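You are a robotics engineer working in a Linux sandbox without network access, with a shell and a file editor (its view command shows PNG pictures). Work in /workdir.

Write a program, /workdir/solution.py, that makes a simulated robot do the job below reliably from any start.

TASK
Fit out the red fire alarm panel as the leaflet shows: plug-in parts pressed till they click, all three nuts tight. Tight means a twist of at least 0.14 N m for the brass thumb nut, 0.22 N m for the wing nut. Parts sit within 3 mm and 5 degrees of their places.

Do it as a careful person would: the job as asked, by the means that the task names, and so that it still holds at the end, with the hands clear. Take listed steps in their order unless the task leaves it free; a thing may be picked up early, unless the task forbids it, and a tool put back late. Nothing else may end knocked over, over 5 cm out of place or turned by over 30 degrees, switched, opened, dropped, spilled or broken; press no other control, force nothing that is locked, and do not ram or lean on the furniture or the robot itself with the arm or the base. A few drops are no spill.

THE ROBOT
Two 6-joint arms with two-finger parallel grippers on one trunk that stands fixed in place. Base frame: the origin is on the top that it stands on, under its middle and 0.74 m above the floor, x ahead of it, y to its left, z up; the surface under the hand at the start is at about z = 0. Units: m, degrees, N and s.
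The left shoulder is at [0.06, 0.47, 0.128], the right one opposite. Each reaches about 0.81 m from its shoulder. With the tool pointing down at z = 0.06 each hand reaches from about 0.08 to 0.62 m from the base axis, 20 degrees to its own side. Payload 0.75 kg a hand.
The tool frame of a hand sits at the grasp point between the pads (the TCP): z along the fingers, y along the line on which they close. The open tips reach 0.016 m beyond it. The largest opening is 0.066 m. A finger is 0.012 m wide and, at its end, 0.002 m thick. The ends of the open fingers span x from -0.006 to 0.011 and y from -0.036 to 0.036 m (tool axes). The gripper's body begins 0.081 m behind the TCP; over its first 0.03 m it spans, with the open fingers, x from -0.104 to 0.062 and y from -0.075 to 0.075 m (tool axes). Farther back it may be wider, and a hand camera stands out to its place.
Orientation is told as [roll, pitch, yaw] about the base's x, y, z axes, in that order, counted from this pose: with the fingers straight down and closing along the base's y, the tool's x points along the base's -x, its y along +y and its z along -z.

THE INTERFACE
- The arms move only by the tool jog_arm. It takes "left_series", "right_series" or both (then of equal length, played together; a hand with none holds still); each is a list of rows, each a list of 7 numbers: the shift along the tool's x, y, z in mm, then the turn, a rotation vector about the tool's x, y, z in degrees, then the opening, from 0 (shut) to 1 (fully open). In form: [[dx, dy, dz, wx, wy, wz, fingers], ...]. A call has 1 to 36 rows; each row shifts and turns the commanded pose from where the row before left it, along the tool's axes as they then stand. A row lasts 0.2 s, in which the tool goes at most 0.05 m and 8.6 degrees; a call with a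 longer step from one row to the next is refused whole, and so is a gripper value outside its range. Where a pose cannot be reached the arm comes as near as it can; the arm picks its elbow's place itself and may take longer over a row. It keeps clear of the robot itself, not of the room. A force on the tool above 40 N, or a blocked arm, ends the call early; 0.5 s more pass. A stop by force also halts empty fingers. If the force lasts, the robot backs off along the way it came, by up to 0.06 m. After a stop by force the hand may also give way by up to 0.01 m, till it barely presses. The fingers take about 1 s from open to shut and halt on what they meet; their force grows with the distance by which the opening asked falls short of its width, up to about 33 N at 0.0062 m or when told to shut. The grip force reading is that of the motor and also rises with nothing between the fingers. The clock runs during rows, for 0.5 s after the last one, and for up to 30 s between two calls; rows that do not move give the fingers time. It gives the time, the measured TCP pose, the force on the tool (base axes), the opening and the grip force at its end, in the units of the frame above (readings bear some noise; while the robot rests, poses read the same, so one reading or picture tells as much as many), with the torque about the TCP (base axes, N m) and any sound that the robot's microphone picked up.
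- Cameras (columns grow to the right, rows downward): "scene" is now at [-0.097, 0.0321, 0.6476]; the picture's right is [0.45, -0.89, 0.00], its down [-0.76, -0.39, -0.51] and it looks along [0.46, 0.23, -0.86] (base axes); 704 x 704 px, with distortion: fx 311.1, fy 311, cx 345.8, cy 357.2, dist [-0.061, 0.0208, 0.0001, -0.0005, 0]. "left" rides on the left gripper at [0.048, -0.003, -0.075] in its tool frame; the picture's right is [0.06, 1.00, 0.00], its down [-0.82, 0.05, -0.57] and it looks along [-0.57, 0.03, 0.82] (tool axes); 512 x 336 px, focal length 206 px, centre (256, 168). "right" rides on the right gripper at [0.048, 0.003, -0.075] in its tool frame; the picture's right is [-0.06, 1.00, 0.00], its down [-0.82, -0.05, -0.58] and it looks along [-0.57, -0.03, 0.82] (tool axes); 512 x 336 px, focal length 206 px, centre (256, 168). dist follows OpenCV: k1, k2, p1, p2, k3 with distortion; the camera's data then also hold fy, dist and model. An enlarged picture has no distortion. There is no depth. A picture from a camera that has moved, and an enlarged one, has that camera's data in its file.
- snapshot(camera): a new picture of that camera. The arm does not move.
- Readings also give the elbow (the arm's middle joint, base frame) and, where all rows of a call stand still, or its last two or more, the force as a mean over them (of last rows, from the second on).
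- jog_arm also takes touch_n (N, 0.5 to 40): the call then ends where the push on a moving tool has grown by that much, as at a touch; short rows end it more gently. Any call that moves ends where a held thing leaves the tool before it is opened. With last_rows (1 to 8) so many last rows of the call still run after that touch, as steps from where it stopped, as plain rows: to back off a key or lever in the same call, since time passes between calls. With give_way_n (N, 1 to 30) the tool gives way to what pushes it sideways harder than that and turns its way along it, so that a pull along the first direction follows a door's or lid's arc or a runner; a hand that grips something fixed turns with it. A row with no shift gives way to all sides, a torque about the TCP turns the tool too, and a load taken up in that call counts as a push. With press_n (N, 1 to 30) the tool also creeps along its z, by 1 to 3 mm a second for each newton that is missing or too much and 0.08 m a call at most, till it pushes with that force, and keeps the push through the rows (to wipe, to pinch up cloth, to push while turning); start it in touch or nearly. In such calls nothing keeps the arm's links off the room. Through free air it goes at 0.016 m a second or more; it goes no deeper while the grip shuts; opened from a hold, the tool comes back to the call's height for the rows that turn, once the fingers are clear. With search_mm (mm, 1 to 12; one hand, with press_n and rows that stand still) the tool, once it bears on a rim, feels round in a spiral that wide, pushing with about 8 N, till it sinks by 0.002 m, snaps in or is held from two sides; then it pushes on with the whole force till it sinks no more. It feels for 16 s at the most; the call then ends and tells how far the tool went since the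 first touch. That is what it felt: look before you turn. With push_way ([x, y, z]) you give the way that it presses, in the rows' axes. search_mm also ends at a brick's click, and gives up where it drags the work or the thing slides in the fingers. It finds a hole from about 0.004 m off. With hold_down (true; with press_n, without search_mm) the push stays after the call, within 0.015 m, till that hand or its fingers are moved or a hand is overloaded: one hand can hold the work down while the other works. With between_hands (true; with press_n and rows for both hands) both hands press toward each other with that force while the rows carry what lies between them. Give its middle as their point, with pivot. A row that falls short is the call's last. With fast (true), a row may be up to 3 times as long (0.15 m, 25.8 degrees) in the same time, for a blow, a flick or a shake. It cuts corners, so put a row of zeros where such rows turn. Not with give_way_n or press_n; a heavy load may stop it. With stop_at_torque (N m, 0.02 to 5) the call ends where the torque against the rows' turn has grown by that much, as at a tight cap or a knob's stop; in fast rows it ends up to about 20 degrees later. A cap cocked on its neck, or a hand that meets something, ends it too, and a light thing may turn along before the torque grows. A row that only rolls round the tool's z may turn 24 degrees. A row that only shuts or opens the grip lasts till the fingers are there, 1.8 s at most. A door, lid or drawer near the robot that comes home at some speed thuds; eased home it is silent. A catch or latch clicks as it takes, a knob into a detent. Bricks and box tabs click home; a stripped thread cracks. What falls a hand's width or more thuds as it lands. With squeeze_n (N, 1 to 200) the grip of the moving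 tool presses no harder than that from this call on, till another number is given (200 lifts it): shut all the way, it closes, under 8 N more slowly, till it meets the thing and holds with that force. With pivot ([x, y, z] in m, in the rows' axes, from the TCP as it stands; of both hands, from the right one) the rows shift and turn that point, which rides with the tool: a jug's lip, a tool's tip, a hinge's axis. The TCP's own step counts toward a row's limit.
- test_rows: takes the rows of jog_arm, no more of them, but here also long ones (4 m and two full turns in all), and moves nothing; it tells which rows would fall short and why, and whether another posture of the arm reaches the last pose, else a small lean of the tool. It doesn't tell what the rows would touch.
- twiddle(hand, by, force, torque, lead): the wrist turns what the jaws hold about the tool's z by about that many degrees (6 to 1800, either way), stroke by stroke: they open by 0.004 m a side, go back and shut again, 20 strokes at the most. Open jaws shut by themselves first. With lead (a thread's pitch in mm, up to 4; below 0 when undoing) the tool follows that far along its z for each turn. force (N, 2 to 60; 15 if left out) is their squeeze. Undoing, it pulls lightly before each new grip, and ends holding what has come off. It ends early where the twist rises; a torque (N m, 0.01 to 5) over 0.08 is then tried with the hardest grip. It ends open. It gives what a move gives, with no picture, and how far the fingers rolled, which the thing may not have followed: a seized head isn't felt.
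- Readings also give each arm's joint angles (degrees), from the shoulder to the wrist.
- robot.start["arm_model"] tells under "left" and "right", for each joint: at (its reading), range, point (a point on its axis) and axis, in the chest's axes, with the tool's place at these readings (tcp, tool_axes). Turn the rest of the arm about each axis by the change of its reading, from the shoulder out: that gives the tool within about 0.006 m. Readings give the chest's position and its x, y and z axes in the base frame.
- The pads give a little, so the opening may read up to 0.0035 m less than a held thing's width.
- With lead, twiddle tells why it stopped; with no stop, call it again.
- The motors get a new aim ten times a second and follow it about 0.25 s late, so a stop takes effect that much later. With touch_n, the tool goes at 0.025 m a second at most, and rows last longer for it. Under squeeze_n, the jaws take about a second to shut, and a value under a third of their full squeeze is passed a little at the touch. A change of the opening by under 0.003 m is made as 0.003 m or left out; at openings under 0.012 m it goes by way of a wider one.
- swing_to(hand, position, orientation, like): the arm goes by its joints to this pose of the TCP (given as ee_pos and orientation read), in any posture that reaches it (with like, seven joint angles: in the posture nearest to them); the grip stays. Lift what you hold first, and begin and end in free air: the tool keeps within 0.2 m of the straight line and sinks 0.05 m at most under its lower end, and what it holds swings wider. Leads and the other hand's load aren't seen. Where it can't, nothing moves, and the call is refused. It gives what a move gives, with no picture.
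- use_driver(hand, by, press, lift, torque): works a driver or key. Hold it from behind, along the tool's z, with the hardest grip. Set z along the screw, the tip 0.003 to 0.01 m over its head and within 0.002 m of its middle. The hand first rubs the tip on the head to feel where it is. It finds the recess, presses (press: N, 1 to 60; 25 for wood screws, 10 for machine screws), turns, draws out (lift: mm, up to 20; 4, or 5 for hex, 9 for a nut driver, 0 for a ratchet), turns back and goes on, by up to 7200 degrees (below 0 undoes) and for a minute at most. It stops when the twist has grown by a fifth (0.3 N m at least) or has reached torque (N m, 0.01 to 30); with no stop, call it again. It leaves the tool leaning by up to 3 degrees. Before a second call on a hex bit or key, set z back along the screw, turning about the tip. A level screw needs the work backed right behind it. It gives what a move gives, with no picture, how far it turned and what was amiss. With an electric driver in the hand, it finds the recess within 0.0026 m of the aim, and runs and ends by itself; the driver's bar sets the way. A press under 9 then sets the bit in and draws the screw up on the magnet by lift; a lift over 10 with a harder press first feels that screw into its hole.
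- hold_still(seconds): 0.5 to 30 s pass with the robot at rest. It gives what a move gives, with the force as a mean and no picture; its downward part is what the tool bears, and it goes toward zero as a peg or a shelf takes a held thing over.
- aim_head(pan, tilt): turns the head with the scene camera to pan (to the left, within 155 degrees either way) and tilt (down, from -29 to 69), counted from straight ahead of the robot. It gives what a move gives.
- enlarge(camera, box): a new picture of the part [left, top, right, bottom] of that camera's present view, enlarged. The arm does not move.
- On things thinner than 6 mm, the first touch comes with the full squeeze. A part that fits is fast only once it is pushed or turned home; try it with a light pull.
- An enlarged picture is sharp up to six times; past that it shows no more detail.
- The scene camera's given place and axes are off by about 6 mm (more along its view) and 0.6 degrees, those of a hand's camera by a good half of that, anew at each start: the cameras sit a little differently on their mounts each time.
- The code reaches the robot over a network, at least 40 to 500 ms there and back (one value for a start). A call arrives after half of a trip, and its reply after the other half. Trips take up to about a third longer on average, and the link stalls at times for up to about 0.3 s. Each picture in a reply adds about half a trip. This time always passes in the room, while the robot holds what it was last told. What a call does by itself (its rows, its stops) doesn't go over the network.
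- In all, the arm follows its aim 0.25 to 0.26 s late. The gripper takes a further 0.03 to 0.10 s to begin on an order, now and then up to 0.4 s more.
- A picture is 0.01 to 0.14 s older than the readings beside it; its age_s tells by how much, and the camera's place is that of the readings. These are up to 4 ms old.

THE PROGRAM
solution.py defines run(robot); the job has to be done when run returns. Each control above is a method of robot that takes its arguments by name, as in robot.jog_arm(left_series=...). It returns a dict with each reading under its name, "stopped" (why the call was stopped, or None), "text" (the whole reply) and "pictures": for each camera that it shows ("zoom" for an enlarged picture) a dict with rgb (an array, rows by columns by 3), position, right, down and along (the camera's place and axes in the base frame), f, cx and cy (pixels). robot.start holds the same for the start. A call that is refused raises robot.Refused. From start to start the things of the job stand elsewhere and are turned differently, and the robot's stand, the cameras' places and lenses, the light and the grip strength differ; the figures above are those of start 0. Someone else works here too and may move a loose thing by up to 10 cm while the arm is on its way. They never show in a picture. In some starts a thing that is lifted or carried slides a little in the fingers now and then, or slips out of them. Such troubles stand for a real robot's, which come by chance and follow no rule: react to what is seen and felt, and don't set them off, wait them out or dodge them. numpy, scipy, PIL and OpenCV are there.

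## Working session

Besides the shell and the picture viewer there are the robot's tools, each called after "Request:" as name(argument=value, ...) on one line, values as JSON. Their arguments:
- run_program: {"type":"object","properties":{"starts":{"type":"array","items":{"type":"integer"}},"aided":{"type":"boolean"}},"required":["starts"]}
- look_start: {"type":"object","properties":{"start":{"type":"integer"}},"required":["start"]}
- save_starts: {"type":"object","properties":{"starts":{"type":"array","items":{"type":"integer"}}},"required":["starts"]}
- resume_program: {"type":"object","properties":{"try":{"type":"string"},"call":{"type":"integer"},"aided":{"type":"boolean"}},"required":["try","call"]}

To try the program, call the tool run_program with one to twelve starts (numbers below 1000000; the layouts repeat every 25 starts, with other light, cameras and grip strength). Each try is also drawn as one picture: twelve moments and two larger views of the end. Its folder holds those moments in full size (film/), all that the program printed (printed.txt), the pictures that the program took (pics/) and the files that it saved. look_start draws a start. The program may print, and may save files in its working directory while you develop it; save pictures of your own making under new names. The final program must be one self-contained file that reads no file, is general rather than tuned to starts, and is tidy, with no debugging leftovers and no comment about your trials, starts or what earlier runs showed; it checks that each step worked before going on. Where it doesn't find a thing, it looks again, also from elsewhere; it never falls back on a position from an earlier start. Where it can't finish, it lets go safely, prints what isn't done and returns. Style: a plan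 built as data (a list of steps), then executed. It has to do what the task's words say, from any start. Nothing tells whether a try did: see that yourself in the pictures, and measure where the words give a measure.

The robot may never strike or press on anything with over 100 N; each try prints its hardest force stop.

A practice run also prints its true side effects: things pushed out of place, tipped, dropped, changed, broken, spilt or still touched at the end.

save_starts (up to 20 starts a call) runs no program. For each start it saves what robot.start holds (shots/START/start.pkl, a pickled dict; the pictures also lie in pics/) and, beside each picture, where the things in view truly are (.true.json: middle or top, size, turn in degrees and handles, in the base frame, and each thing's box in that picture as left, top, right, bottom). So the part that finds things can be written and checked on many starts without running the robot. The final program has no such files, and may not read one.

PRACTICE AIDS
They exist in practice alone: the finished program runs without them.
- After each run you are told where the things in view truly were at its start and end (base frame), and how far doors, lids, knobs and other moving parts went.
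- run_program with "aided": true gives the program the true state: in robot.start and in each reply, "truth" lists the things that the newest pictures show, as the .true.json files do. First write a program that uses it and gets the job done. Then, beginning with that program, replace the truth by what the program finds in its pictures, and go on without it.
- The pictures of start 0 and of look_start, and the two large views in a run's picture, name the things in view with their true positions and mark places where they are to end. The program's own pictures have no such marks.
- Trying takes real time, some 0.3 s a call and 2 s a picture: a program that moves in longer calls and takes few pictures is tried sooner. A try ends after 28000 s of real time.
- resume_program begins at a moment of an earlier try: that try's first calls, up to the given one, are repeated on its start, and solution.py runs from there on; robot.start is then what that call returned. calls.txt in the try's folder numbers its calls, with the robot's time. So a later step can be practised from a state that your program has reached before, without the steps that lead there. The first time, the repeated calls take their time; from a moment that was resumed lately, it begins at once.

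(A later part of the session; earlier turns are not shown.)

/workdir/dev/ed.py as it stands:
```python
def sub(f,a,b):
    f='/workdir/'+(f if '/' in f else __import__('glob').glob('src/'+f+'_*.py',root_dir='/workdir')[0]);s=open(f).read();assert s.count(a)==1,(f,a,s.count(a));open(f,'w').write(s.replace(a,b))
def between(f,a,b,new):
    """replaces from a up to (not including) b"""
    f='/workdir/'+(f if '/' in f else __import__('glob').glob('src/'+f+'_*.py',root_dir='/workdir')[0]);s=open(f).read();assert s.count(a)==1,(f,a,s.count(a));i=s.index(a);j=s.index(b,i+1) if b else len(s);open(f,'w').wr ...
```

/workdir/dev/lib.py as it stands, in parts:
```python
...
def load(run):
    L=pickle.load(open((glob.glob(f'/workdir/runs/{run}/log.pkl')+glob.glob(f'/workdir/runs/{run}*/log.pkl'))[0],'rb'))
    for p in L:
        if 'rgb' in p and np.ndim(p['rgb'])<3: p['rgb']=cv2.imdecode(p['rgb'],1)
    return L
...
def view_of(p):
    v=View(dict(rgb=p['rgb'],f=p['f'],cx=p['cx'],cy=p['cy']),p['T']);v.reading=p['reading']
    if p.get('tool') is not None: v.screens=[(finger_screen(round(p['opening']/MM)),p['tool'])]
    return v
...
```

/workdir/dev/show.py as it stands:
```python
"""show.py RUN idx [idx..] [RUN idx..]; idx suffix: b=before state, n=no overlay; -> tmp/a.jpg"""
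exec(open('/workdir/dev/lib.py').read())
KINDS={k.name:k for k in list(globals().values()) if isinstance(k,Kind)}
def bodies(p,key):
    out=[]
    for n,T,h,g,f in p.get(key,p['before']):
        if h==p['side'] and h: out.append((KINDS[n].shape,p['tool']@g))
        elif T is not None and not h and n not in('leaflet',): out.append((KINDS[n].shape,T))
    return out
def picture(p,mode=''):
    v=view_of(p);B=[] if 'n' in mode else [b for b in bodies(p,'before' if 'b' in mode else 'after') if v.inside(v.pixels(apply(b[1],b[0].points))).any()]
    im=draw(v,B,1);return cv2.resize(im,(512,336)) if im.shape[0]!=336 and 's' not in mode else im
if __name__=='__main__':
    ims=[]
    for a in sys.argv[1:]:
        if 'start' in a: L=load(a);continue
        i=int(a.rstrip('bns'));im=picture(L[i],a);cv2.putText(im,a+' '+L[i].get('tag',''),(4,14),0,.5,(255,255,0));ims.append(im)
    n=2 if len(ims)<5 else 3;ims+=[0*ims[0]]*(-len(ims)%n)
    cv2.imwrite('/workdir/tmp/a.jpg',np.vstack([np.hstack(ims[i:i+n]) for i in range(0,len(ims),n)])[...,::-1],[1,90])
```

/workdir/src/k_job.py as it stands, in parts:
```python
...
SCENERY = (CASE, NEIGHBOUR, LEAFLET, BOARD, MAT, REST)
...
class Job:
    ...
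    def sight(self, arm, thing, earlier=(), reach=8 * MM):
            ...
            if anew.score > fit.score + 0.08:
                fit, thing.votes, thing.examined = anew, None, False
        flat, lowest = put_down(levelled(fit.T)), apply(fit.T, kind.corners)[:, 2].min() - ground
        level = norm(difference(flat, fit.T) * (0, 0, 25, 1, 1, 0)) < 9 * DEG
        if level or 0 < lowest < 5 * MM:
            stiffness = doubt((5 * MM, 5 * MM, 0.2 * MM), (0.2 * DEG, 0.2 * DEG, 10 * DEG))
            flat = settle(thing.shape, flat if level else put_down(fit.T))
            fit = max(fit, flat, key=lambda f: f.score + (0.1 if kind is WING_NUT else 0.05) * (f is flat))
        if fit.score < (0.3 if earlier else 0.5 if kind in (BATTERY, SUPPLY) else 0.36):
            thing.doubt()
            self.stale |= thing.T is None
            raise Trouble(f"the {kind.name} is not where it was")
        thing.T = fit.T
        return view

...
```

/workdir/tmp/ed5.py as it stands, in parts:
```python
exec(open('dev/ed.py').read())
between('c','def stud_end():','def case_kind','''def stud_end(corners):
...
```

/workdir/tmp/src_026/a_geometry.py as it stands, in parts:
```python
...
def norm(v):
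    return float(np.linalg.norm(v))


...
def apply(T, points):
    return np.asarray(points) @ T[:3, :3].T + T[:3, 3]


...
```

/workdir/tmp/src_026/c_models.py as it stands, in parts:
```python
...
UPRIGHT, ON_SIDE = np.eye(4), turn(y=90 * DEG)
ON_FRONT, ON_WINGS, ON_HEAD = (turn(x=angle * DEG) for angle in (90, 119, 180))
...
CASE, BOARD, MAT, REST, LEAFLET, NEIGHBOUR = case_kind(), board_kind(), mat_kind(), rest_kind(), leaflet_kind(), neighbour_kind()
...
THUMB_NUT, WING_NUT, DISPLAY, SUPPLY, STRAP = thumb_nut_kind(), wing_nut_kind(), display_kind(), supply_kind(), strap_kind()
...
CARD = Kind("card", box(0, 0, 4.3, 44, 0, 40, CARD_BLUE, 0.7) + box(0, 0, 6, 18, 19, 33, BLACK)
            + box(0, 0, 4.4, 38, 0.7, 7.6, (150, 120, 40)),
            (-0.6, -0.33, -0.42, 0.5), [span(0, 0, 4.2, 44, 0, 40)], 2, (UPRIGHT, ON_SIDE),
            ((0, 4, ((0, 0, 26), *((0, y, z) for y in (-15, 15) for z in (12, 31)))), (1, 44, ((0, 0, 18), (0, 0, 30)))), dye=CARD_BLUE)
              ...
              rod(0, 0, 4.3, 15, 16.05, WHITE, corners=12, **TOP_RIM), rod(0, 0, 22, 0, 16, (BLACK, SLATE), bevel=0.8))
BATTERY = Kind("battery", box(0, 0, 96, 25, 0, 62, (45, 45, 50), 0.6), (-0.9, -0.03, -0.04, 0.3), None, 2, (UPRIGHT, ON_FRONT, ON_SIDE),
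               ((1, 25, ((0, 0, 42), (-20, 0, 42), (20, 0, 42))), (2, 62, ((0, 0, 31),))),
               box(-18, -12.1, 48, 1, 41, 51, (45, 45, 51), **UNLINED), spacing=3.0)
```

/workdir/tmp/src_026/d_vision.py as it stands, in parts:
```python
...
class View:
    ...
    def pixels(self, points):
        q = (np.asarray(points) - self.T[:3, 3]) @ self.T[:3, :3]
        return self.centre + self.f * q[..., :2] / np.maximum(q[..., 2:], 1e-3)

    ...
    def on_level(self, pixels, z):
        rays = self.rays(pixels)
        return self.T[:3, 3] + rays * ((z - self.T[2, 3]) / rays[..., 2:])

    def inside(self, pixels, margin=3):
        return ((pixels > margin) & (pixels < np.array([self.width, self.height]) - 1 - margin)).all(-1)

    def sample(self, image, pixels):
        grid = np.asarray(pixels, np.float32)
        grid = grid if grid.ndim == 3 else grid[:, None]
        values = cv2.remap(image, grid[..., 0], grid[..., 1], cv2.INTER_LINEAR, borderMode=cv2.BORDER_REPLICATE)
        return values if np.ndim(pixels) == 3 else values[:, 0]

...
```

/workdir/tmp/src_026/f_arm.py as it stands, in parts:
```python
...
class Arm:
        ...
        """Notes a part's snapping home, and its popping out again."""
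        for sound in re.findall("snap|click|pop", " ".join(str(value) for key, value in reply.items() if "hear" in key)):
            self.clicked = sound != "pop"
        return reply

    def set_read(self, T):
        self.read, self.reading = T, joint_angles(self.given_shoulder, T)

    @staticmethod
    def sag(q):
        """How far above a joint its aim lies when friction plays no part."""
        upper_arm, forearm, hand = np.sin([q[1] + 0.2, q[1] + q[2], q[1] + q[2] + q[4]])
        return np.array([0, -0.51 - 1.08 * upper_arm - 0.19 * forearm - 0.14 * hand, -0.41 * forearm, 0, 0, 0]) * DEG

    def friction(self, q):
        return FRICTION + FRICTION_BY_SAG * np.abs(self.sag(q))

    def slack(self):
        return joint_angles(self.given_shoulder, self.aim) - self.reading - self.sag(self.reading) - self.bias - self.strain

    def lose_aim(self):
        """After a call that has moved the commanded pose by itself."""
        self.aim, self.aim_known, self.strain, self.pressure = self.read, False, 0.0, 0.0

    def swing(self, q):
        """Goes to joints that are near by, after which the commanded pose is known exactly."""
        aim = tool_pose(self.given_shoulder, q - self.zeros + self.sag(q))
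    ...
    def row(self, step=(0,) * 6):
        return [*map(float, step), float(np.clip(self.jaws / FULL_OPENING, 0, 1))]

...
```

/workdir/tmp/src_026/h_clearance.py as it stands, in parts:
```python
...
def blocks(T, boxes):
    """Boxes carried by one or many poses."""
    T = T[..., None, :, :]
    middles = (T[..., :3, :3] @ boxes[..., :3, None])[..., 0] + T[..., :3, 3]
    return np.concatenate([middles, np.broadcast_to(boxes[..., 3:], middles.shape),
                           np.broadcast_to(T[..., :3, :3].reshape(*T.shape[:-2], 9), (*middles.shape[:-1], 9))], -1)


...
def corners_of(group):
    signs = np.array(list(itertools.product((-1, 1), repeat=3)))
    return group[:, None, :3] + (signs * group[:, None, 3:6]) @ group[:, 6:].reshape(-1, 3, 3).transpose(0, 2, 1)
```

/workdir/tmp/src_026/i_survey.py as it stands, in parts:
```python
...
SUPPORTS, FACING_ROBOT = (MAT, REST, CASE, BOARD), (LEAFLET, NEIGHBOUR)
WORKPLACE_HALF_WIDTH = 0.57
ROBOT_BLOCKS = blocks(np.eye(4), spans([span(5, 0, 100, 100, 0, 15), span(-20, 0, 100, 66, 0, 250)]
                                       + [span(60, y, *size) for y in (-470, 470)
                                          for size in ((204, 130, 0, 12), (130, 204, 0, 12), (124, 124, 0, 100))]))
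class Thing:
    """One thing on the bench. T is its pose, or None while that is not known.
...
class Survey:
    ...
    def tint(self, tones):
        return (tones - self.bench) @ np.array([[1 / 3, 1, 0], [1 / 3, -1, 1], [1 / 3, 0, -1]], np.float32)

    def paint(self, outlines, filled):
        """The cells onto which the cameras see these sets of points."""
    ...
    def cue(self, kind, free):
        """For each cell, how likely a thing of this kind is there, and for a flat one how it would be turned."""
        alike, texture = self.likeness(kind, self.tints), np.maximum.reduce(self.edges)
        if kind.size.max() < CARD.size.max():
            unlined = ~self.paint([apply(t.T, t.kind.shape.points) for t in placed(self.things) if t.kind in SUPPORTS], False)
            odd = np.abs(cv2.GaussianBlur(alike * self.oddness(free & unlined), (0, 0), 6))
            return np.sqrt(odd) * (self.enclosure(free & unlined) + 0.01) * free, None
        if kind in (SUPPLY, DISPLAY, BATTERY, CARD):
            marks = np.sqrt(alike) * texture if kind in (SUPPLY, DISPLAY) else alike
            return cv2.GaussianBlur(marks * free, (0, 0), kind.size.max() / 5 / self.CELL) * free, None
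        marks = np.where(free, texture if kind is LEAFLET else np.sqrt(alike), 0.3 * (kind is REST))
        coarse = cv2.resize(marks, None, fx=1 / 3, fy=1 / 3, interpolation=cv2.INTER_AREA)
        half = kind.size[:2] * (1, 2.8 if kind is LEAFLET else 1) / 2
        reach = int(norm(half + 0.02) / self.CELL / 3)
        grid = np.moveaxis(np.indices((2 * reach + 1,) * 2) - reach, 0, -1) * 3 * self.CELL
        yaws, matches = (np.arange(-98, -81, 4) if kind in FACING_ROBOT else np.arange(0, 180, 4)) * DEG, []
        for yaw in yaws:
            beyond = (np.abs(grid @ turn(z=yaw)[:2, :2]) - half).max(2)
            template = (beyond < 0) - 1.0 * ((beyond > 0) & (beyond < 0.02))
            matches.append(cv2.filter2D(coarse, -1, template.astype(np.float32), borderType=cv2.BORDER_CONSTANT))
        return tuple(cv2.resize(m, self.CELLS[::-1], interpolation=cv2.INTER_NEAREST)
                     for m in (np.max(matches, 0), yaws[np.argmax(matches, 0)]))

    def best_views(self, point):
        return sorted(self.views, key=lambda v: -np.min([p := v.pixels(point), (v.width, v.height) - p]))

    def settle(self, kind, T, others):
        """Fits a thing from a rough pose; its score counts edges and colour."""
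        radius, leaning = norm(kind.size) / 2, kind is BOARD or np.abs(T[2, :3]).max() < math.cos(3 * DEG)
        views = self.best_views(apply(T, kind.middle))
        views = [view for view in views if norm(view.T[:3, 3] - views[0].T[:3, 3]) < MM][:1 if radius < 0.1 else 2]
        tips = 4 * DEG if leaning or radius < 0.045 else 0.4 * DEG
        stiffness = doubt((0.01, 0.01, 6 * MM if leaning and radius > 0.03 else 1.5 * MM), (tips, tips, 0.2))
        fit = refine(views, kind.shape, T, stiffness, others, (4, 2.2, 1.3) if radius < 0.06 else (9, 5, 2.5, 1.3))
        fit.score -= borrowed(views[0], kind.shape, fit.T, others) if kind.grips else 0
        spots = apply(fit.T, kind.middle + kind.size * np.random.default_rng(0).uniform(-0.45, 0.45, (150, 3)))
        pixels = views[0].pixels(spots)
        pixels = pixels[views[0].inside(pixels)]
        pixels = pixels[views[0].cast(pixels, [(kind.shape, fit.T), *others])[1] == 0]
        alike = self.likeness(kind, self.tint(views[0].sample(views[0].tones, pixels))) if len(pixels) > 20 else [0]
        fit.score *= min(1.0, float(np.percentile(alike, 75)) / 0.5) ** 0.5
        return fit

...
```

```bash
cd /workdir; cat > tmp/t67.py <<'E'
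"""rank of the true spot among the cue's spots, for cue variants (scenery from the log)"""
exec(open('/workdir/dev/replay.py').read())
R=pickle.load(open('/workdir/tmp/truth.pkl','rb'))
S={}
for run,r in R.items():
    L=pickle.load(open(f'runs/{run}/log.pkl','rb'));S[run]=[(n,T) for n,T,*_ in L[r['j']]['after']];del L
pickle.dump(S,open('tmp/found.pkl','wb'))
print(len(S))
E
python3 tmp/t67.py
cat > tmp/t68.py <<'E'
exec(open('/workdir/dev/replay.py').read())
R=pickle.load(open('/workdir/tmp/truth.pkl','rb'));S=pickle.load(open('tmp/found.pkl','rb'))
for run,r in R.items():
    views=[view_of({**p,'rgb':cv2.imdecode(p['rgb'],1)}) for p in r['pics']]
    things=[]
    for n,T in S[run]:
        if KINDS[n] in SCENERY: t=Thing(KINDS[n]);t.T=T;things.append(t)
    sv=Survey(views,things);o=[]
    for kind in (DISPLAY,BATTERY,SUPPLY):
        for n,T in S[run]:
            if n==kind.name and T is not None and any(m==n and norm((A-T)[:2,3])<.01 for m,A in r['true']):
                v=sv.best_views(apply(T,kind.middle))[0]
                spots=apply(T,kind.middle+kind.size*np.random.default_rng(0).uniform(-.45,.45,(400,3)))
                px=v.pixels(spots);px=px[v.inside(px)]
                t=sv.tint(v.sample(v.tones,px));o.append(f"{n[:3]} {np.percentile(t[:,0],(10,50,75,90)).round(2)}")
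    mat=[t for t in things if t.kind is MAT and t.T is not None]
    print(run,*o,'mat',np.median(sv.tints[sv.paint(corners_of(mat[0].blocks[:1]),True)][:,0]).round(2) if mat else None)
E
python3 tmp/t68.py | cut -c1-190
```

```text
46
021_start12 mat None
021_start13 dis [-0.69 -0.38 -0.01  0.21] bat [-1.18 -1.13 -0.81 -0.78] bat [-1.23 -1.16 -0.85 -0.79] pow [-0.54  0.27  0.41  0.45] mat -0.5
021_start14 dis [-0.63 -0.32  0.05  0.22] bat [-1.19 -1.13 -0.79 -0.71] bat [-1.18 -0.86 -0.83 -0.82] pow [-0.66  0.02  0.09  0.13] mat -0.49
021_start15 mat -0.45
021_start16 dis [-0.82 -0.44 -0.07  0.15] bat [-1.17 -1.11 -1.   -0.8 ] bat [-1.12 -0.91 -0.78 -0.76] pow [-0.8  -0.31 -0.12 -0.1 ] mat -0.53
021_start17 bat [-1.14 -1.09 -0.8  -0.63] bat [-1.14 -1.05 -0.75 -0.74] pow [-0.63 -0.35 -0.19 -0.17] mat -0.49
021_start18 bat [-1.09 -1.03 -0.8  -0.75] pow [-0.71 -0.3  -0.04 -0.03] mat -0.55
021_start20 dis [-0.95 -0.71 -0.3  -0.06] bat [-1.19 -1.14 -0.86 -0.71] bat [-1.08 -1.03 -0.69 -0.68] pow [-0.42 -0.34 -0.11 -0.09] mat -0.57
021_start21 dis [-0.84 -0.35 -0.06  0.11] bat [-1.08 -0.98 -0.75 -0.72] bat [-1.06 -0.81 -0.78 -0.76] pow [-0.59 -0.3  -0.09 -0.08] mat -0.53
021_start22 dis [-0.64 -0.29  0.13  0.26] bat [-1.14 -1.08 -0.79 -0.69] bat [-1.12 -1.04 -0.75 -0.7 ] pow [-0.6  -0.29 -0.09 -0.07] mat -0.47
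021_start23 dis [-0.78 -0.33 -0.01  0.22] bat [-1.05 -0.83 -0.72 -0.7 ] bat [-1.03 -0.91 -0.7  -0.68] pow [-0.59 -0.31 -0.13 -0.11] mat -0.47
023_start24 dis [-0.58 -0.27  0.14  0.29] bat [-1.18 -1.12 -0.81 -0.77] bat [-1.12 -1.06 -0.76 -0.65] pow [-0.65 -0.31 -0.14 -0.11] mat -0.47
023_start27 dis [-0.88 -0.61 -0.16  0.09] pow [-0.57 -0.08  0.19  0.24] mat -0.47
023_start32 dis [-0.91 -0.43 -0.07  0.1 ] bat [-1.29 -1.18 -0.95 -0.8 ] bat [-1.26 -1.18 -0.86 -0.76] pow [-0.81 -0.4  -0.18 -0.15] mat -0.51
023_start33 dis [-0.85 -0.4  -0.08  0.1 ] pow [-0.58 -0.3  -0.06 -0.04] mat -0.5
023_start37 dis [-0.82 -0.32 -0.08  0.11] bat [-1.18 -1.13 -0.95 -0.71] bat [-1.22 -1.15 -0.83 -0.8 ] pow [-0.43 -0.38 -0.37 -0.23] mat -0.51
023_start39 dis [-0.64 -0.22  0.12  0.23] bat [-1.16 -1.09 -0.75 -0.64] bat [-1.14 -0.81 -0.78 -0.76] pow [-0.57  0.04  0.1   0.13] mat -0.49
023_start40 dis [-0.82 -0.63 -0.13  0.11] bat [-1.15 -1.08 -0.82 -0.79] bat [-1.04 -0.79 -0.77 -0.75] pow [-0.7  -0.28 -0.06 -0.04] mat -0.45
023_start41 dis [-0.73 -0.23  0.11  0.22] bat [-1.11 -0.86 -0.76 -0.74] bat [-1.16 -1.1  -0.83 -0.66] pow [-0.67 -0.28 -0.12 -0.11] mat -0.48
023_start42 bat [-1.13 -1.07 -0.75 -0.73] bat [-1.17 -1.11 -0.82 -0.68] pow [-0.67 -0.36 -0.18 -0.15] mat -0.54
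023_start43 dis [-0.84 -0.36 -0.05  0.11] bat [-1.07 -1.01 -0.79 -0.74] bat [-1.08 -0.74 -0.73 -0.72] pow [-0.72 -0.29 -0.01  0.  ] mat -0.56
023_start44 dis [-0.88 -0.5  -0.14  0.1 ] bat [-1.19 -1.12 -1.   -0.77] bat [-1.22 -1.15 -0.85 -0.79] pow [-0.65  0.18  0.26  0.3 ] mat -0.51
023_start45 dis [-0.86 -0.67 -0.24  0.05] bat [-1.16 -1.11 -0.82 -0.68] bat [-1.28 -1.18 -0.87 -0.84] pow [-0.43 -0.32 -0.17 -0.14] mat -0.49
025_start75 dis [-0.85 -0.59 -0.11  0.1 ] bat [-1.14 -1.03 -0.78 -0.74] bat [-1.31 -1.18 -0.91 -0.75] pow [-0.75 -0.41 -0.23 -0.18] mat -0.47
025_start76 dis [-0.75 -0.32 -0.04  0.2 ] bat [-1.12 -1.05 -0.77 -0.75] bat [-1.12 -1.06 -0.75 -0.74] pow [-0.45 -0.38 -0.36 -0.22] mat -0.49
025_start77 dis [-0.88 -0.65 -0.18  0.07] bat [-1.16 -1.1  -0.76 -0.74] bat [-1.12 -1.08 -0.73 -0.72] mat -0.48
025_start78 dis [-0.58 -0.29  0.14  0.25] bat [-1.21 -1.04 -0.83 -0.77] bat [-1.15 -1.08 -0.81 -0.76] pow [-0.64 -0.1   0.09  0.12] mat -0.49
025_start79 dis [-0.88 -0.3  -0.04  0.12] bat [-1.19 -1.1  -0.81 -0.79] bat [-1.07 -0.97 -0.77 -0.76] pow [-0.49 -0.33 -0.1  -0.08] mat -0.51
025_start80 dis [-0.89 -0.59 -0.21  0.03] bat [-1.12 -0.93 -0.79 -0.77] bat [-1.18 -1.11 -0.78 -0.74] pow [-0.64 -0.34 -0.14 -0.13] mat -0.51
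025_start81 bat [-1.16 -1.08 -0.77 -0.72] bat [-1.07 -0.8  -0.78 -0.77] pow [-0.82 -0.22 -0.08 -0.06] mat -0.52
025_start82 dis [-0.84 -0.21  0.01  0.15] bat [-1.26 -1.16 -0.85 -0.77] bat [-1.23 -1.17 -0.84 -0.72] pow [-0.71 -0.38 -0.22 -0.19] mat -0.48
025_start83 dis [-0.83 -0.43 -0.09  0.12] bat [-1.11 -1.07 -0.81 -0.78] bat [-1.15 -1.1  -0.74 -0.71] pow [-0.66 -0.28 -0.04 -0.03] mat -0.47
025_start84 bat [-1.13 -1.08 -0.76 -0.74] bat [-1.22 -1.15 -0.83 -0.74] pow [-0.47 -0.41 -0.23 -0.21] mat -0.5
025_start85 dis [-0.82 -0.46 -0.17  0.14] bat [-1.14 -1.07 -0.83 -0.77] bat [-1.09 -1.   -0.64 -0.63] pow [-0.81 -0.23 -0.08 -0.06] mat -0.46
025_start86 dis [-0.78 -0.3   0.11  0.21] bat [-1.15 -1.03 -0.81 -0.79] bat [-1.14 -1.1  -0.79 -0.64] pow [-0.42  0.32  0.44  0.48] mat -0.48
026_start88 dis [-0.68 -0.37 -0.02  0.23] bat [-1.21 -1.16 -0.86 -0.8 ] bat [-1.26 -1.21 -0.91 -0.81] pow [-0.54  0.22  0.4   0.44] mat -0.49
026_start89 dis [-0.63 -0.21  0.12  0.23] bat [-1.16 -1.09 -0.76 -0.64] bat [-1.15 -0.81 -0.78 -0.76] pow [-0.56  0.02  0.09  0.12] mat -0.49
026_start90 dis [-0.82 -0.62 -0.12  0.13] bat [-1.13 -1.06 -0.8  -0.79] bat [-1.03 -0.77 -0.75 -0.75] pow [-0.66 -0.28 -0.06 -0.04] mat -0.46
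026_start91 dis [-0.76 -0.25  0.04  0.18] bat [-1.15 -1.1  -0.83 -0.72] bat [-1.11 -0.89 -0.77 -0.76] pow [-0.68 -0.3  -0.12 -0.11] mat -0.51
026_start92 dis [-0.62 -0.29  0.1   0.23] bat [-1.08 -1.01 -0.73 -0.7 ] bat [-1.13 -1.06 -0.79 -0.64] pow [-0.61 -0.34 -0.17 -0.14] mat -0.52
026_start93 bat [-1.08 -1.02 -0.81 -0.77] pow [-0.8  -0.31 -0.05 -0.03] mat -0.59
026_start94 dis [-0.83 -0.22 -0.01  0.12] bat [-1.15 -1.08 -0.93 -0.74] bat [-1.2  -1.11 -0.81 -0.76] pow [-0.5   0.18  0.25  0.29] mat -0.5
026_start95 dis [-0.9  -0.73 -0.3  -0.03] bat [-1.16 -1.1  -0.86 -0.69] bat [-1.15 -1.1  -0.77 -0.75] pow [-0.48 -0.33 -0.15 -0.13] mat -0.52
026_start96 dis [-0.82 -0.34 -0.06  0.14] bat [-1.08 -1.02 -0.77 -0.75] bat [-1.06 -0.8  -0.78 -0.77] pow [-0.67 -0.3  -0.1  -0.08] mat -0.5
026_start97 dis [-0.68 -0.36  0.05  0.22] bat [-1.16 -1.08 -0.79 -0.72] bat [-1.15 -1.07 -0.75 -0.72] pow [-0.66 -0.3  -0.07 -0.05] mat -0.5
026_start98 dis [-0.76 -0.33 -0.02  0.21] bat [-1.03 -0.78 -0.71 -0.69] bat [-1.01 -0.85 -0.69 -0.67] pow [-0.6  -0.31 -0.13 -0.12] mat -0.45
```

```bash
cd /workdir; cat > tmp/t69.py <<'E'
exec(open('/workdir/dev/replay.py').read())
R=pickle.load(open('/workdir/tmp/truth.pkl','rb'));S=pickle.load(open('tmp/found.pkl','rb'))
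VAR={'battery':[(-0.9,-.03,-.04,.3),(-1.,-.03,-.04,.22),(-1.,-.03,-.04,.18)],'display':[(-.2,0,.02,.7),(.1,0,.02,.33),(.2,0,.02,.25),(.0,-.27,.3,.3)],'power supply':[(-.1,-.03,0,.5),(0,-.03,0,.3)]}
EXTRA={'026_start93':('display',(.481,-.351,.01)),'021_start18':('display',(.481,-.351,.01))}
for run,r in list(R.items())[1:]:
    views=[view_of({**p,'rgb':cv2.imdecode(p['rgb'],1)}) for p in r['pics']]
    o=[];sv=None
    for kind,before in((BATTERY,(STRAP,)),(SUPPLY,(STRAP,BATTERY)),(DISPLAY,(STRAP,BATTERY,SUPPLY))):
        things=[]
        for n,T in S[run]:
            if KINDS[n] in SCENERY or (KINDS[n] in before and T is not None and (any(m==n and norm((A-T)[:2,3])<.12 for m,A in r['true']) or not any(m==n for m,A in r['true']))): t=Thing(KINDS[n]);t.T=T;things.append(t)
        sv=sv or Survey(views,things);sv.things=things
        true=[apply(T,kind.middle) for n,T in r['true'] if n==kind.name]
        fnd=[apply(T,kind.middle) for n,T in S[run] if n==kind.name and T is not None]
        true=[min(fnd,key=lambda f:norm(f-t)) if fnd and min(norm(f-t) for f in fnd)<.11 else t for t in true]
        if run in EXTRA and kind is DISPLAY: true=[np.array(EXTRA[run][1])]
        old=kind.tint;row=[]
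        for tint in VAR[kind.name]:
            kind.tint=np.array(tint);sp=list(itertools.islice(sv.spots(kind,False),12))
            row.append('/'.join(str(next((i for i,(p,v,_) in enumerate(sp) if norm((v.on_level(v.pixels(p),t[2])-t)[:2])<.033),'X')) for t in true) or '-')
        kind.tint=old;o.append(kind.name[:3]+' '+' '.join(row))
    print(run,' | '.join(o),flush=True)
E
python3 tmp/t69.py
```

```text
021_start13 bat 0/1 0/1 0/X | pow 0 0 | dis 3 X X 0
021_start14 bat 0/2 0/2 0/2 | pow 0 0 | dis 0 0 1 0
021_start15 bat - - - | pow - - | dis - - - -
021_start16 bat 0/1 0/1 0/1 | pow 0 0 | dis 7 X X 0
021_start17 bat 0/1 0/1 0/1 | pow 1 4 | dis - - - -
021_start18 bat 0 0 0 | pow 0 0 | dis 7 X X 0
021_start20 bat 0/2 0/1 1/0 | pow 0 1 | dis 2 X X 1
021_start21 bat 0/1 0/1 0/X | pow 0 0 | dis 3 X X 0
021_start22 bat 0/1 0/1 0/1 | pow 0 0 | dis 1 X X 0
021_start23 bat 1/0 X/X 2/X | pow 0 0 | dis 0 2 5 0
023_start24 bat 1/0 1/0 1/0 | pow 0 2 | dis 0 X X 0
023_start27 bat - - - | pow 0 0 | dis 0 3 3 0
023_start32 bat X/2 X/0 1/0 | pow 0 2 | dis X 2 2 0
023_start33 bat - - - | pow 2 6 | dis 0 X X 0
023_start37 bat 2/1 1/0 1/0 | pow 0 0 | dis 0 X X 0
023_start39 bat 0/X 0/X 0/X | pow 0 0 | dis 0 0 X 0
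023_start40 bat 1/0 X/0 X/0 | pow 0 0 | dis X 6 4 0
023_start41 bat 1/0 0/1 0/2 | pow 0 0 | dis 0 2 5 0
023_start42 bat 1/0 1/0 1/0 | pow 0 2 | dis - - - -
023_start43 bat 7/0 5/0 X/0 | pow 0 0 | dis 2 X X 0
023_start44 bat 2/0 1/0 1/0 | pow 0 0 | dis 0 X X 0
023_start45 bat 1/0 1/0 1/0 | pow 0 0 | dis 0 2 2 0
025_start75 bat 1/2 0/1 1/0 | pow 0 2 | dis 0 2 2 0
025_start76 bat 0/1 1/0 0/1 | pow 0 1 | dis 0 X X 0
025_start77 bat 1/0 1/0 1/0 | pow 0 0 | dis 0 3 X 0
025_start78 bat 1/0 0/1 0/1 | pow 0 0 | dis 0 11 X 0
025_start79 bat 1/0 1/0 0/1 | pow 0 0 | dis 0 2 4 0
025_start80 bat 0/1 0/1 0/1 | pow 0 2 | dis 0 2 2 0
025_start81 bat 0/3 0/X 0/X | pow 0 0 | dis 0 1 2 0
025_start82 bat X/X 0/X 0/X | pow 0 3 | dis X 1 2 0
025_start83 bat 2/0 1/0 1/0 | pow 1 4 | dis 0 2 6 0
025_start84 bat 3/2 1/0 1/0 | pow 0 7 | dis 10 X X 0
025_start85 bat 0/1 0/1 0/1 | pow 0 0 | dis 0 1 X 0
025_start86 bat 0/1 0/1 0/1 | pow 0 0 | dis 2 X X 0
026_start88 bat 0/1 0/1 0/1 | pow 0 0 | dis 0 6 X 0
026_start89 bat 0/X 0/X 0/X | pow 0 0 | dis 0 1 X 0
026_start90 bat 1/0 X/0 X/0 | pow 0 0 | dis X 7 5 0
026_start91 bat 0/1 0/1 0/1 | pow 0 0 | dis 0 8 X 0
026_start92 bat 1/0 0/1 0/1 | pow 0 1 | dis 0 0 0 0
026_start93 bat 0/7 0/X 0/X | pow 0 0 | dis 5 X X 0
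026_start94 bat 1/0 1/0 2/0 | pow 0 0 | dis 0 2 X 0
026_start95 bat 0/1 0/1 0/1 | pow 0 0 | dis 1 2 4 0
026_start96 bat 0/1 0/X 0/X | pow 0 1 | dis 2 X X 0
026_start97 bat 0/1 0/1 0/1 | pow 0 0 | dis X X X 0
026_start98 bat 1/0 X/X X/X | pow 0 0 | dis 0 1 3 0
```

```bash
cd /workdir; python3 - <<'E'
exec(open('dev/ed.py').read())
between('i','''    @staticmethod
    def likeness''','''        if kind.size.max() < CARD.size.max():''','''    @staticmethod
    def likeness(tint, tints, glares=False):
        """How well tints go with a given one; where a thing glares, its colour is washed out."""
        leeway = np.array([tint[3], *[0.06 + 0.17 * norm(tint[1:3])] * 2], np.float32)
        usual = np.array([tint[:3], tint[:3] * (1, 0.2, 0.65) + (0.7, 0, 0)], np.float32)[:1 + glares]
        return np.exp(-0.5 * np.min([(((tints - one) / leeway) ** 2).sum(-1) for one in usual], 0))

    def cue(self, kind, free):
        """For each cell, how likely a thing of this kind is there, and for a flat one how it would be turned."""
        alike, texture = self.likeness(kind.tint, self.tints, kind is THUMB_NUT), np.maximum.reduce(self.edges)
''')
sub('i','''            marks = np.sqrt(alike) * texture if kind in (SUPPLY, DISPLAY) else alike
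''','''            marks = np.sqrt(alike) * texture if kind in (SUPPLY, DISPLAY) else np.minimum(alike, 0.6)
            marks = marks + 3 * self.likeness(SCREEN_TINT, self.tints) if kind is DISPLAY else marks
''')
sub('i','''        alike = self.likeness(kind, self.tint(views[0].sample(views[0].tones, pixels))) if len(pixels) > 20 else [0]
''','''        tints = self.tint(views[0].sample(views[0].tones, pixels)) if len(pixels) > 20 else None
        alike = [0] if tints is None else self.likeness(kind.tint, tints, kind is THUMB_NUT)
''')
sub('i','''WORKPLACE_HALF_WIDTH = 0.57
''','''WORKPLACE_HALF_WIDTH = 0.57
SCREEN_TINT = np.array([0, -0.27, 0.3, 0.3])
''')
E
sed -i "s/^VAR=.*/VAR={'battery':[(-0.9,-.03,-.04,.3),(-.95,-.03,-.04,.2),(-.95,-.03,-.04,.17),(-.9,-.03,-.04,.16)],'display':[(-.2,0,.02,.7)],'power supply':[]}/" tmp/t69.py; python3 tmp/t69.py | awk '{printf "%s   ", $0; if (NR%2==0) print ""}' | sed 's/_start/_/g; s/| pow  //g'
for d in runs/025* runs/026*; do grep -v "swing\| n=" $d/trace.txt | sed -n '/STEP 14/,/STEP 15/p' | grep "sight #" | sed 's/.*\[\([0-9., ]*\)\] \[.*/\1/' | python3 -c "
import sys
print('$d'[-2:],[max(map(float,l.split(','))) for l in sys.stdin if l[0]=='0'],end='; ')"; done
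```

```text
021_13 bat 0/1 0/1 0/1 0/1 | dis 0   021_14 bat 0/X 0/2 0/1 0/X | dis 0   
021_15 bat - - - - | dis -   021_16 bat 0/1 0/1 0/1 0/1 | dis 0   
021_17 bat 0/1 0/1 0/1 0/1 | dis -   021_18 bat 0 0 0 0 | dis 0   
021_20 bat 1/2 1/0 1/0 2/0 | dis 1   021_21 bat 0/2 0/1 0/1 0/1 | dis 0   
021_22 bat 0/1 0/1 0/1 0/1 | dis 0   021_23 bat 1/0 1/0 1/0 1/0 | dis 0   
023_24 bat 0/1 1/0 1/0 1/0 | dis 0   023_27 bat - - - - | dis 0   
023_32 bat X/2 X/1 X/1 X/X | dis 0   023_33 bat - - - - | dis 0   
023_37 bat 2/1 1/0 0/1 X/X | dis 0   023_39 bat 0/X 0/1 0/1 0/X | dis 0   
023_40 bat 1/0 1/0 1/0 1/0 | dis 0   023_41 bat 0/1 0/2 0/1 1/0 | dis 0   
023_42 bat 1/0 1/0 1/0 0/1 | dis -   023_43 bat 7/0 4/0 X/0 3/0 | dis 0   
023_44 bat 2/0 1/0 1/0 0/X | dis 0   023_45 bat 1/0 1/0 1/0 1/0 | dis 0   
025_75 bat 2/1 2/1 2/1 2/1 | dis 0   025_76 bat 0/1 0/1 0/1 1/0 | dis 0   
025_77 bat 1/0 1/0 1/0 1/0 | dis 0   025_78 bat 1/0 1/0 1/0 X/0 | dis 0   
025_79 bat 1/0 1/0 1/0 0/1 | dis 0   025_80 bat 0/1 0/1 0/1 0/1 | dis 0   
025_81 bat 0/5 0/1 0/1 0/2 | dis 0   025_82 bat 2/X X/X X/X X/X | dis 0   
025_83 bat 2/1 1/0 1/0 2/0 | dis 0   025_84 bat 3/2 3/0 2/0 X/1 | dis 0   
025_85 bat 0/1 0/1 0/1 0/1 | dis 0   025_86 bat 0/1 0/1 0/1 0/1 | dis 0   
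026_88 bat 0/1 0/1 0/1 0/X | dis 0   026_89 bat 0/X 0/2 0/2 0/X | dis 0   
026_90 bat 1/0 1/0 1/0 1/0 | dis 0   026_91 bat 0/1 0/1 0/1 0/1 | dis 0   
026_92 bat 0/1 0/1 0/1 0/1 | dis 0   026_93 bat 0/6 0/3 0/2 0/3 | dis 0   
026_94 bat 1/0 1/0 1/0 0/X | dis 0   026_95 bat 1/0 1/0 1/0 1/0 | dis 0   
026_96 bat 0/1 0/1 0/1 0/1 | dis 0   026_97 bat 0/1 0/1 0/1 0/1 | dis 0   
026_98 bat 1/0 1/0 1/0 1/0 | dis 0   75 [0.72, 0.71, 0.68, 0.77, 0.77]; 76 [0.9, 0.89, 0.79]; 77 [0.81, 0.74, 0.72, 0.81, 0.79]; 78 [0.87, 0.77, 0.67]; 79 [0.82, 0.79, 0.76]; 80 [0.78, 0.76, 0.73]; 81 [0.87, 0.84, 0.44, 0.83, 0.79, 0.78]; 82 [0.88, 0.88, 0.86, 0.79, 0.75]; 83 [0.84, 0.8, 0.67]; 84 [0.81, 0.76, 0.72, 0.79, 0.75]; 85 [0.83, 0.8, 0.8]; 86 [0.81, 0.81, 0.78]; 87 []; 88 [0.89, 0.91, 0.89]; 89 [0.88, 0.86, 0.85, 0.84, 0.81]; 90 [0.82, 0.79, 0.72]; 91 [0.9, 0.89, 0.87]; 92 [0.8, 0.78, 0.72]; 93 [0.46, 0.57, 0.32, 0.52, 0.57, 0.61, 0.56, 0.63, 0.52, 0.6, 0.58, 0.51, 0.53, 0.46, 0.48, 0.54, 0.43, 0.53, 0.48, 0.45, 0.58]; 94 [0.72, 0.75, 0.64, 0.8, 0.74]; 95 [0.88, 0.89, 0.87]; 96 [0.78, 0.76, 0.73]; 97 [0.9, 0.88, 0.86]; 98 [0.81, 0.79, 0.77]; 
```

```bash
cd /workdir; python3 - <<'E'
exec(open('dev/ed.py').read())
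sub('c',"(-0.9, -0.03, -0.04, 0.3), None, 2, (UPRIGHT, ON_FRONT, ON_SIDE)","(-0.95, -0.03, -0.04, 0.2), None, 2, (UPRIGHT, ON_FRONT, ON_SIDE)")
sub('k',"0.5 if kind in (BATTERY, SUPPLY) else 0.36","0.5 if kind in (BATTERY, SUPPLY, DISPLAY) else 0.36")
E
(python3 tmp/t64.py 025_ 023_start32 023_start43 > tmp/o1.txt &  python3 tmp/t64.py 026_ 021_start18 021_start20 023_start40 > tmp/o2.txt; wait); cat tmp/o1.txt tmp/o2.txt | cut -c1-260
```

```text
023_start32 10s ['thumb nut 0.79 off 67 at [504, 187]', 'relay None'] weak []
023_start43 8s [] weak []
025_start75 14s [] weak ['wing nut 0.50']
025_start76 8s [] weak []
025_start77 8s ['power supply 0.83 off 80 at [165, 220]'] weak []
025_start78 8s [] weak []
025_start79 8s [] weak []
025_start80 8s [] weak []
025_start81 8s ['display 0.81 off 81 at [611, -289]'] weak []
025_start82 11s [] weak ['relay 0.43']
025_start83 14s [] weak ['wing nut 0.47']
025_start84 9s [] weak []
025_start85 9s [] weak []
025_start86 13s [] weak ['wing nut 0.45']
021_start18 8s ['circuit board 0.70 off 52 at [48, 219]', 'battery 0.81 off 217 at [399, 298]'] weak []
021_start20 14s ['wing nut None'] weak []
023_start40 7s [] weak []
026_start88 9s [] weak []
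026_start89 8s [] weak []
026_start90 8s [] weak []
026_start91 11s ['thumb nut 0.77 off 88 at [145, -100]', 'thumb nut 0.73 off 309 at [180, -355]', 'relay 0.33 off 610 at [118, 645]'] weak []
026_start92 8s ['thumb nut 0.73 off 77 at [512, -275]'] weak []
026_start93 8s ['orange plug 0.83 off 70 at [383, -299]'] weak []
026_start94 10s ['relay 0.44 off 697 at [526, 839]'] weak []
026_start95 11s ['relay 0.67 off 89 at [124, 61]', 'relay 0.45 off 647 at [114, 649]'] weak []
026_start96 8s ['thumb nut 0.77 off 58 at [604, -258]'] weak []
026_start97 8s [] weak []
026_start98 7s [] weak []
```

```bash
cd /workdir; diff -r tmp/src_026 src | cut -c1-170
```

```text
diff -r tmp/src_026/c_models.py src/c_models.py
236c236
< BATTERY = Kind("battery", box(0, 0, 96, 25, 0, 62, (45, 45, 50), 0.6), (-0.9, -0.03, -0.04, 0.3), None, 2, (UPRIGHT, ON_FRONT, ON_SIDE),
---
> BATTERY = Kind("battery", box(0, 0, 96, 25, 0, 62, (45, 45, 50), 0.6), (-0.95, -0.03, -0.04, 0.2), None, 2, (UPRIGHT, ON_FRONT, ON_SIDE),
diff -r tmp/src_026/e_kinematics.py src/e_kinematics.py
37c37
<     bend = np.arccos(np.where(np.abs(cosine) <= 1, cosine, np.nan))
---
>     bend = np.arccos(np.where(np.abs(cosine) < 1.02, np.clip(cosine, -0.998, 0.998), np.nan))
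diff -r tmp/src_026/i_survey.py src/i_survey.py
6a7
> SCREEN_TINT = np.array([0, -0.27, 0.3, 0.3])
141,145c142,146
<     def likeness(kind, tints):
<         """How well tints go with a kind of thing; where it glares, its colour is washed out."""
<         leeway = np.array([kind.tint[3], *[0.06 + 0.17 * norm(kind.tint[1:3])] * 2], np.float32)
<         usual = [kind.tint[:3], kind.tint[:3] * (1, 0.2, 0.65) + (0.7, 0, 0)][:1 + (kind is THUMB_NUT)]
<         return np.exp(-0.5 * np.min([(((tints - tint.astype(np.float32)) / leeway) ** 2).sum(-1) for tint in usual], 0))
---
>     def likeness(tint, tints, glares=False):
>         """How well tints go with a given one; where a thing glares, its colour is washed out."""
>         leeway = np.array([tint[3], *[0.06 + 0.17 * norm(tint[1:3])] * 2], np.float32)
>         usual = np.array([tint[:3], tint[:3] * (1, 0.2, 0.65) + (0.7, 0, 0)], np.float32)[:1 + glares]
>         return np.exp(-0.5 * np.min([(((tints - one) / leeway) ** 2).sum(-1) for one in usual], 0))
149c150
<         alike, texture = self.likeness(kind, self.tints), np.maximum.reduce(self.edges)
---
>         alike, texture = self.likeness(kind.tint, self.tints, kind is THUMB_NUT), np.maximum.reduce(self.edges)
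155c156,157
<             marks = np.sqrt(alike) * texture if kind in (SUPPLY, DISPLAY) else alike
---
>             marks = np.sqrt(alike) * texture if kind in (SUPPLY, DISPLAY) else np.minimum(alike, 0.6)
>             marks = marks + 3 * self.likeness(SCREEN_TINT, self.tints) if kind is DISPLAY else marks
186c188,189
<         alike = self.likeness(kind, self.tint(views[0].sample(views[0].tones, pixels))) if len(pixels) > 20 else [0]
---
>         tints = self.tint(views[0].sample(views[0].tones, pixels)) if len(pixels) > 20 else None
>         alike = [0] if tints is None else self.likeness(kind.tint, tints, kind is THUMB_NUT)
diff -r tmp/src_026/j_planning.py src/j_planning.py
343c343
<     """A pose of the tool, not far from some joints, from which its camera sees a thing's telling faces aslant."""
---
>     """A pose of the tool, not far from some joints, from which its camera sees a thing's telling faces aslant, or None."""
357c357
<     order = np.argsort(cost)[:min(60, np.isfinite(cost).sum())]
---
>     order = np.argsort(cost)[:np.isfinite(cost).sum()]
359,360d358
<     if not len(order):
<         raise Trouble(f"the {thing.kind.name} cannot be looked at")
365c363
<     return tools[order[cost[order].argmin()]]
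---
>     return tools[order[cost[order].argmin()]] if len(order) else None
diff -r tmp/src_026/k_job.py src/k_job.py
37a38,40
>     def other_arm(self, arm):
>         return self.arms[1 - self.arms.index(arm)]
> 
80c83
<         self.park(self.arms[1 - self.arms.index(arm)])
---
>         self.park(self.other_arm(arm))
215c218
<         if fit.score < (0.3 if earlier else 0.5 if kind in (BATTERY, SUPPLY) else 0.36):
---
>         if fit.score < (0.3 if earlier else 0.5 if kind in (BATTERY, SUPPLY, DISPLAY) else 0.36):
232a236,243
>     def face(self, arm, thing, near):
>         """Takes a hand, this one if it can, to where it sees a thing well; gives that hand's arm."""
>         for arm, near in ((arm, near), (other := self.other_arm(arm), other.joints)):
>             if (goal := viewpoint(arm, thing, self.others(thing), near)) is not None:
>                 self.travel(self.use(arm), goal, FULL_OPENING)
>                 return arm
>         raise Trouble(f"the {thing.kind.name} cannot be looked at")
> 
235c246
<         self.travel(arm, viewpoint(arm, thing, self.others(thing), near), FULL_OPENING)
---
>         arm = self.face(arm, thing, near)
503,505c514,515
<             arm = self.use(self.nearest_arm(thing.middle))
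<             self.travel(arm, viewpoint(arm, thing, self.others(thing), arm.joints), FULL_OPENING)
<             self.sight_seated(arm, thing, step)
---
>             arm = self.nearest_arm(thing.middle)
>             self.sight_seated(self.face(arm, thing, arm.joints), thing, step)
634c644
<             self.examine(self.use(arm), thing, joint_angles(arm.shoulder, thing.T @ inverse(route.grasp)) if route.works else arm.joints)
---
>             self.examine(arm, thing, joint_angles(arm.shoulder, thing.T @ inverse(route.grasp)) if route.works else arm.joints)
```

```bash
cd /workdir; cp -r src tmp/src_026b; for d in runs/025* runs/026*; do echo -n "${d: -2}: "; grep "^TROUBLE" $d/trace.txt | sed 's/TROUBLE the //; s/ \[.*//' | grep -v "not where it was" | cut -c1-60 | tr '\n' ';' | cut -c1-330; echo; done | grep -v "^$"
```

```text
75: left arm was stopped: stopped in row 6 (left hand): the held;
76: 
77: 
78: 
79: battery is not in its seat #259;
80: left arm was stopped: stopped in row 3 (left hand): the forc;yellow plug went awry in its socket #136;
81: fingers missed the display #224;battery is not in its seat #275;fingers missed the battery #316;
82: 
83: left arm was stopped: stopped in row 3 (left hand): the forc;blue plug did not click #107;left arm was stopped: stopped in row 3 (left hand): the forc;blue plug did not click #108;blue plug is stuck in its socket #108;left arm was stopped: stopped in row 6 (left hand): the held;
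84: 
85: 
86: 
87: TROUBLE unexpected Traceback (most recent call last):;TROUBLE unexpected Traceback (most recent call last):;TROUBLE unexpected Traceback (most recent call last):;TROUBLE unexpected Traceback (most recent call last):;TROUBLE unexpected Traceback (most recent call last):;TROUBLE unexpected Traceback (most recent call last):;TROUBL
88: 
89: power supply did not enter its seat #233;
90: orange plug did not enter its seat #97;right arm was stopped: None #136;fuse went awry in its socket #222;left arm was stopped: stopped in row 6 (left hand): the held;left arm was stopped: stopped in row 5 (left hand): the held;
91: thumb nut cannot be looked at #71;thumb nut cannot be looked at #71;thumb nut cannot be looked at #71;thumb nut cannot be looked at #71;thumb nut cannot be looked at #71;thumb nut cannot be looked at #71;thumb nut cannot be looked at #71;blue plug did not enter its seat #113;blue plug did not enter its seat #118;
92: fingers missed the wing nut #300;
93: fingers missed the orange plug #82;fingers missed the display #321;
94: yellow plug has swivelled in the fingers #115;left arm was stopped: stopped in row 3 (left hand): the forc;left arm was stopped: stopped in row 6 (left hand): the held;
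95: left arm was stopped: stopped in row 6 (left hand): the held;
96: yellow plug went awry in its socket #143;fingers did not get round the wing nut #312;
97: 
98: blue plug did not enter its seat #112;
```

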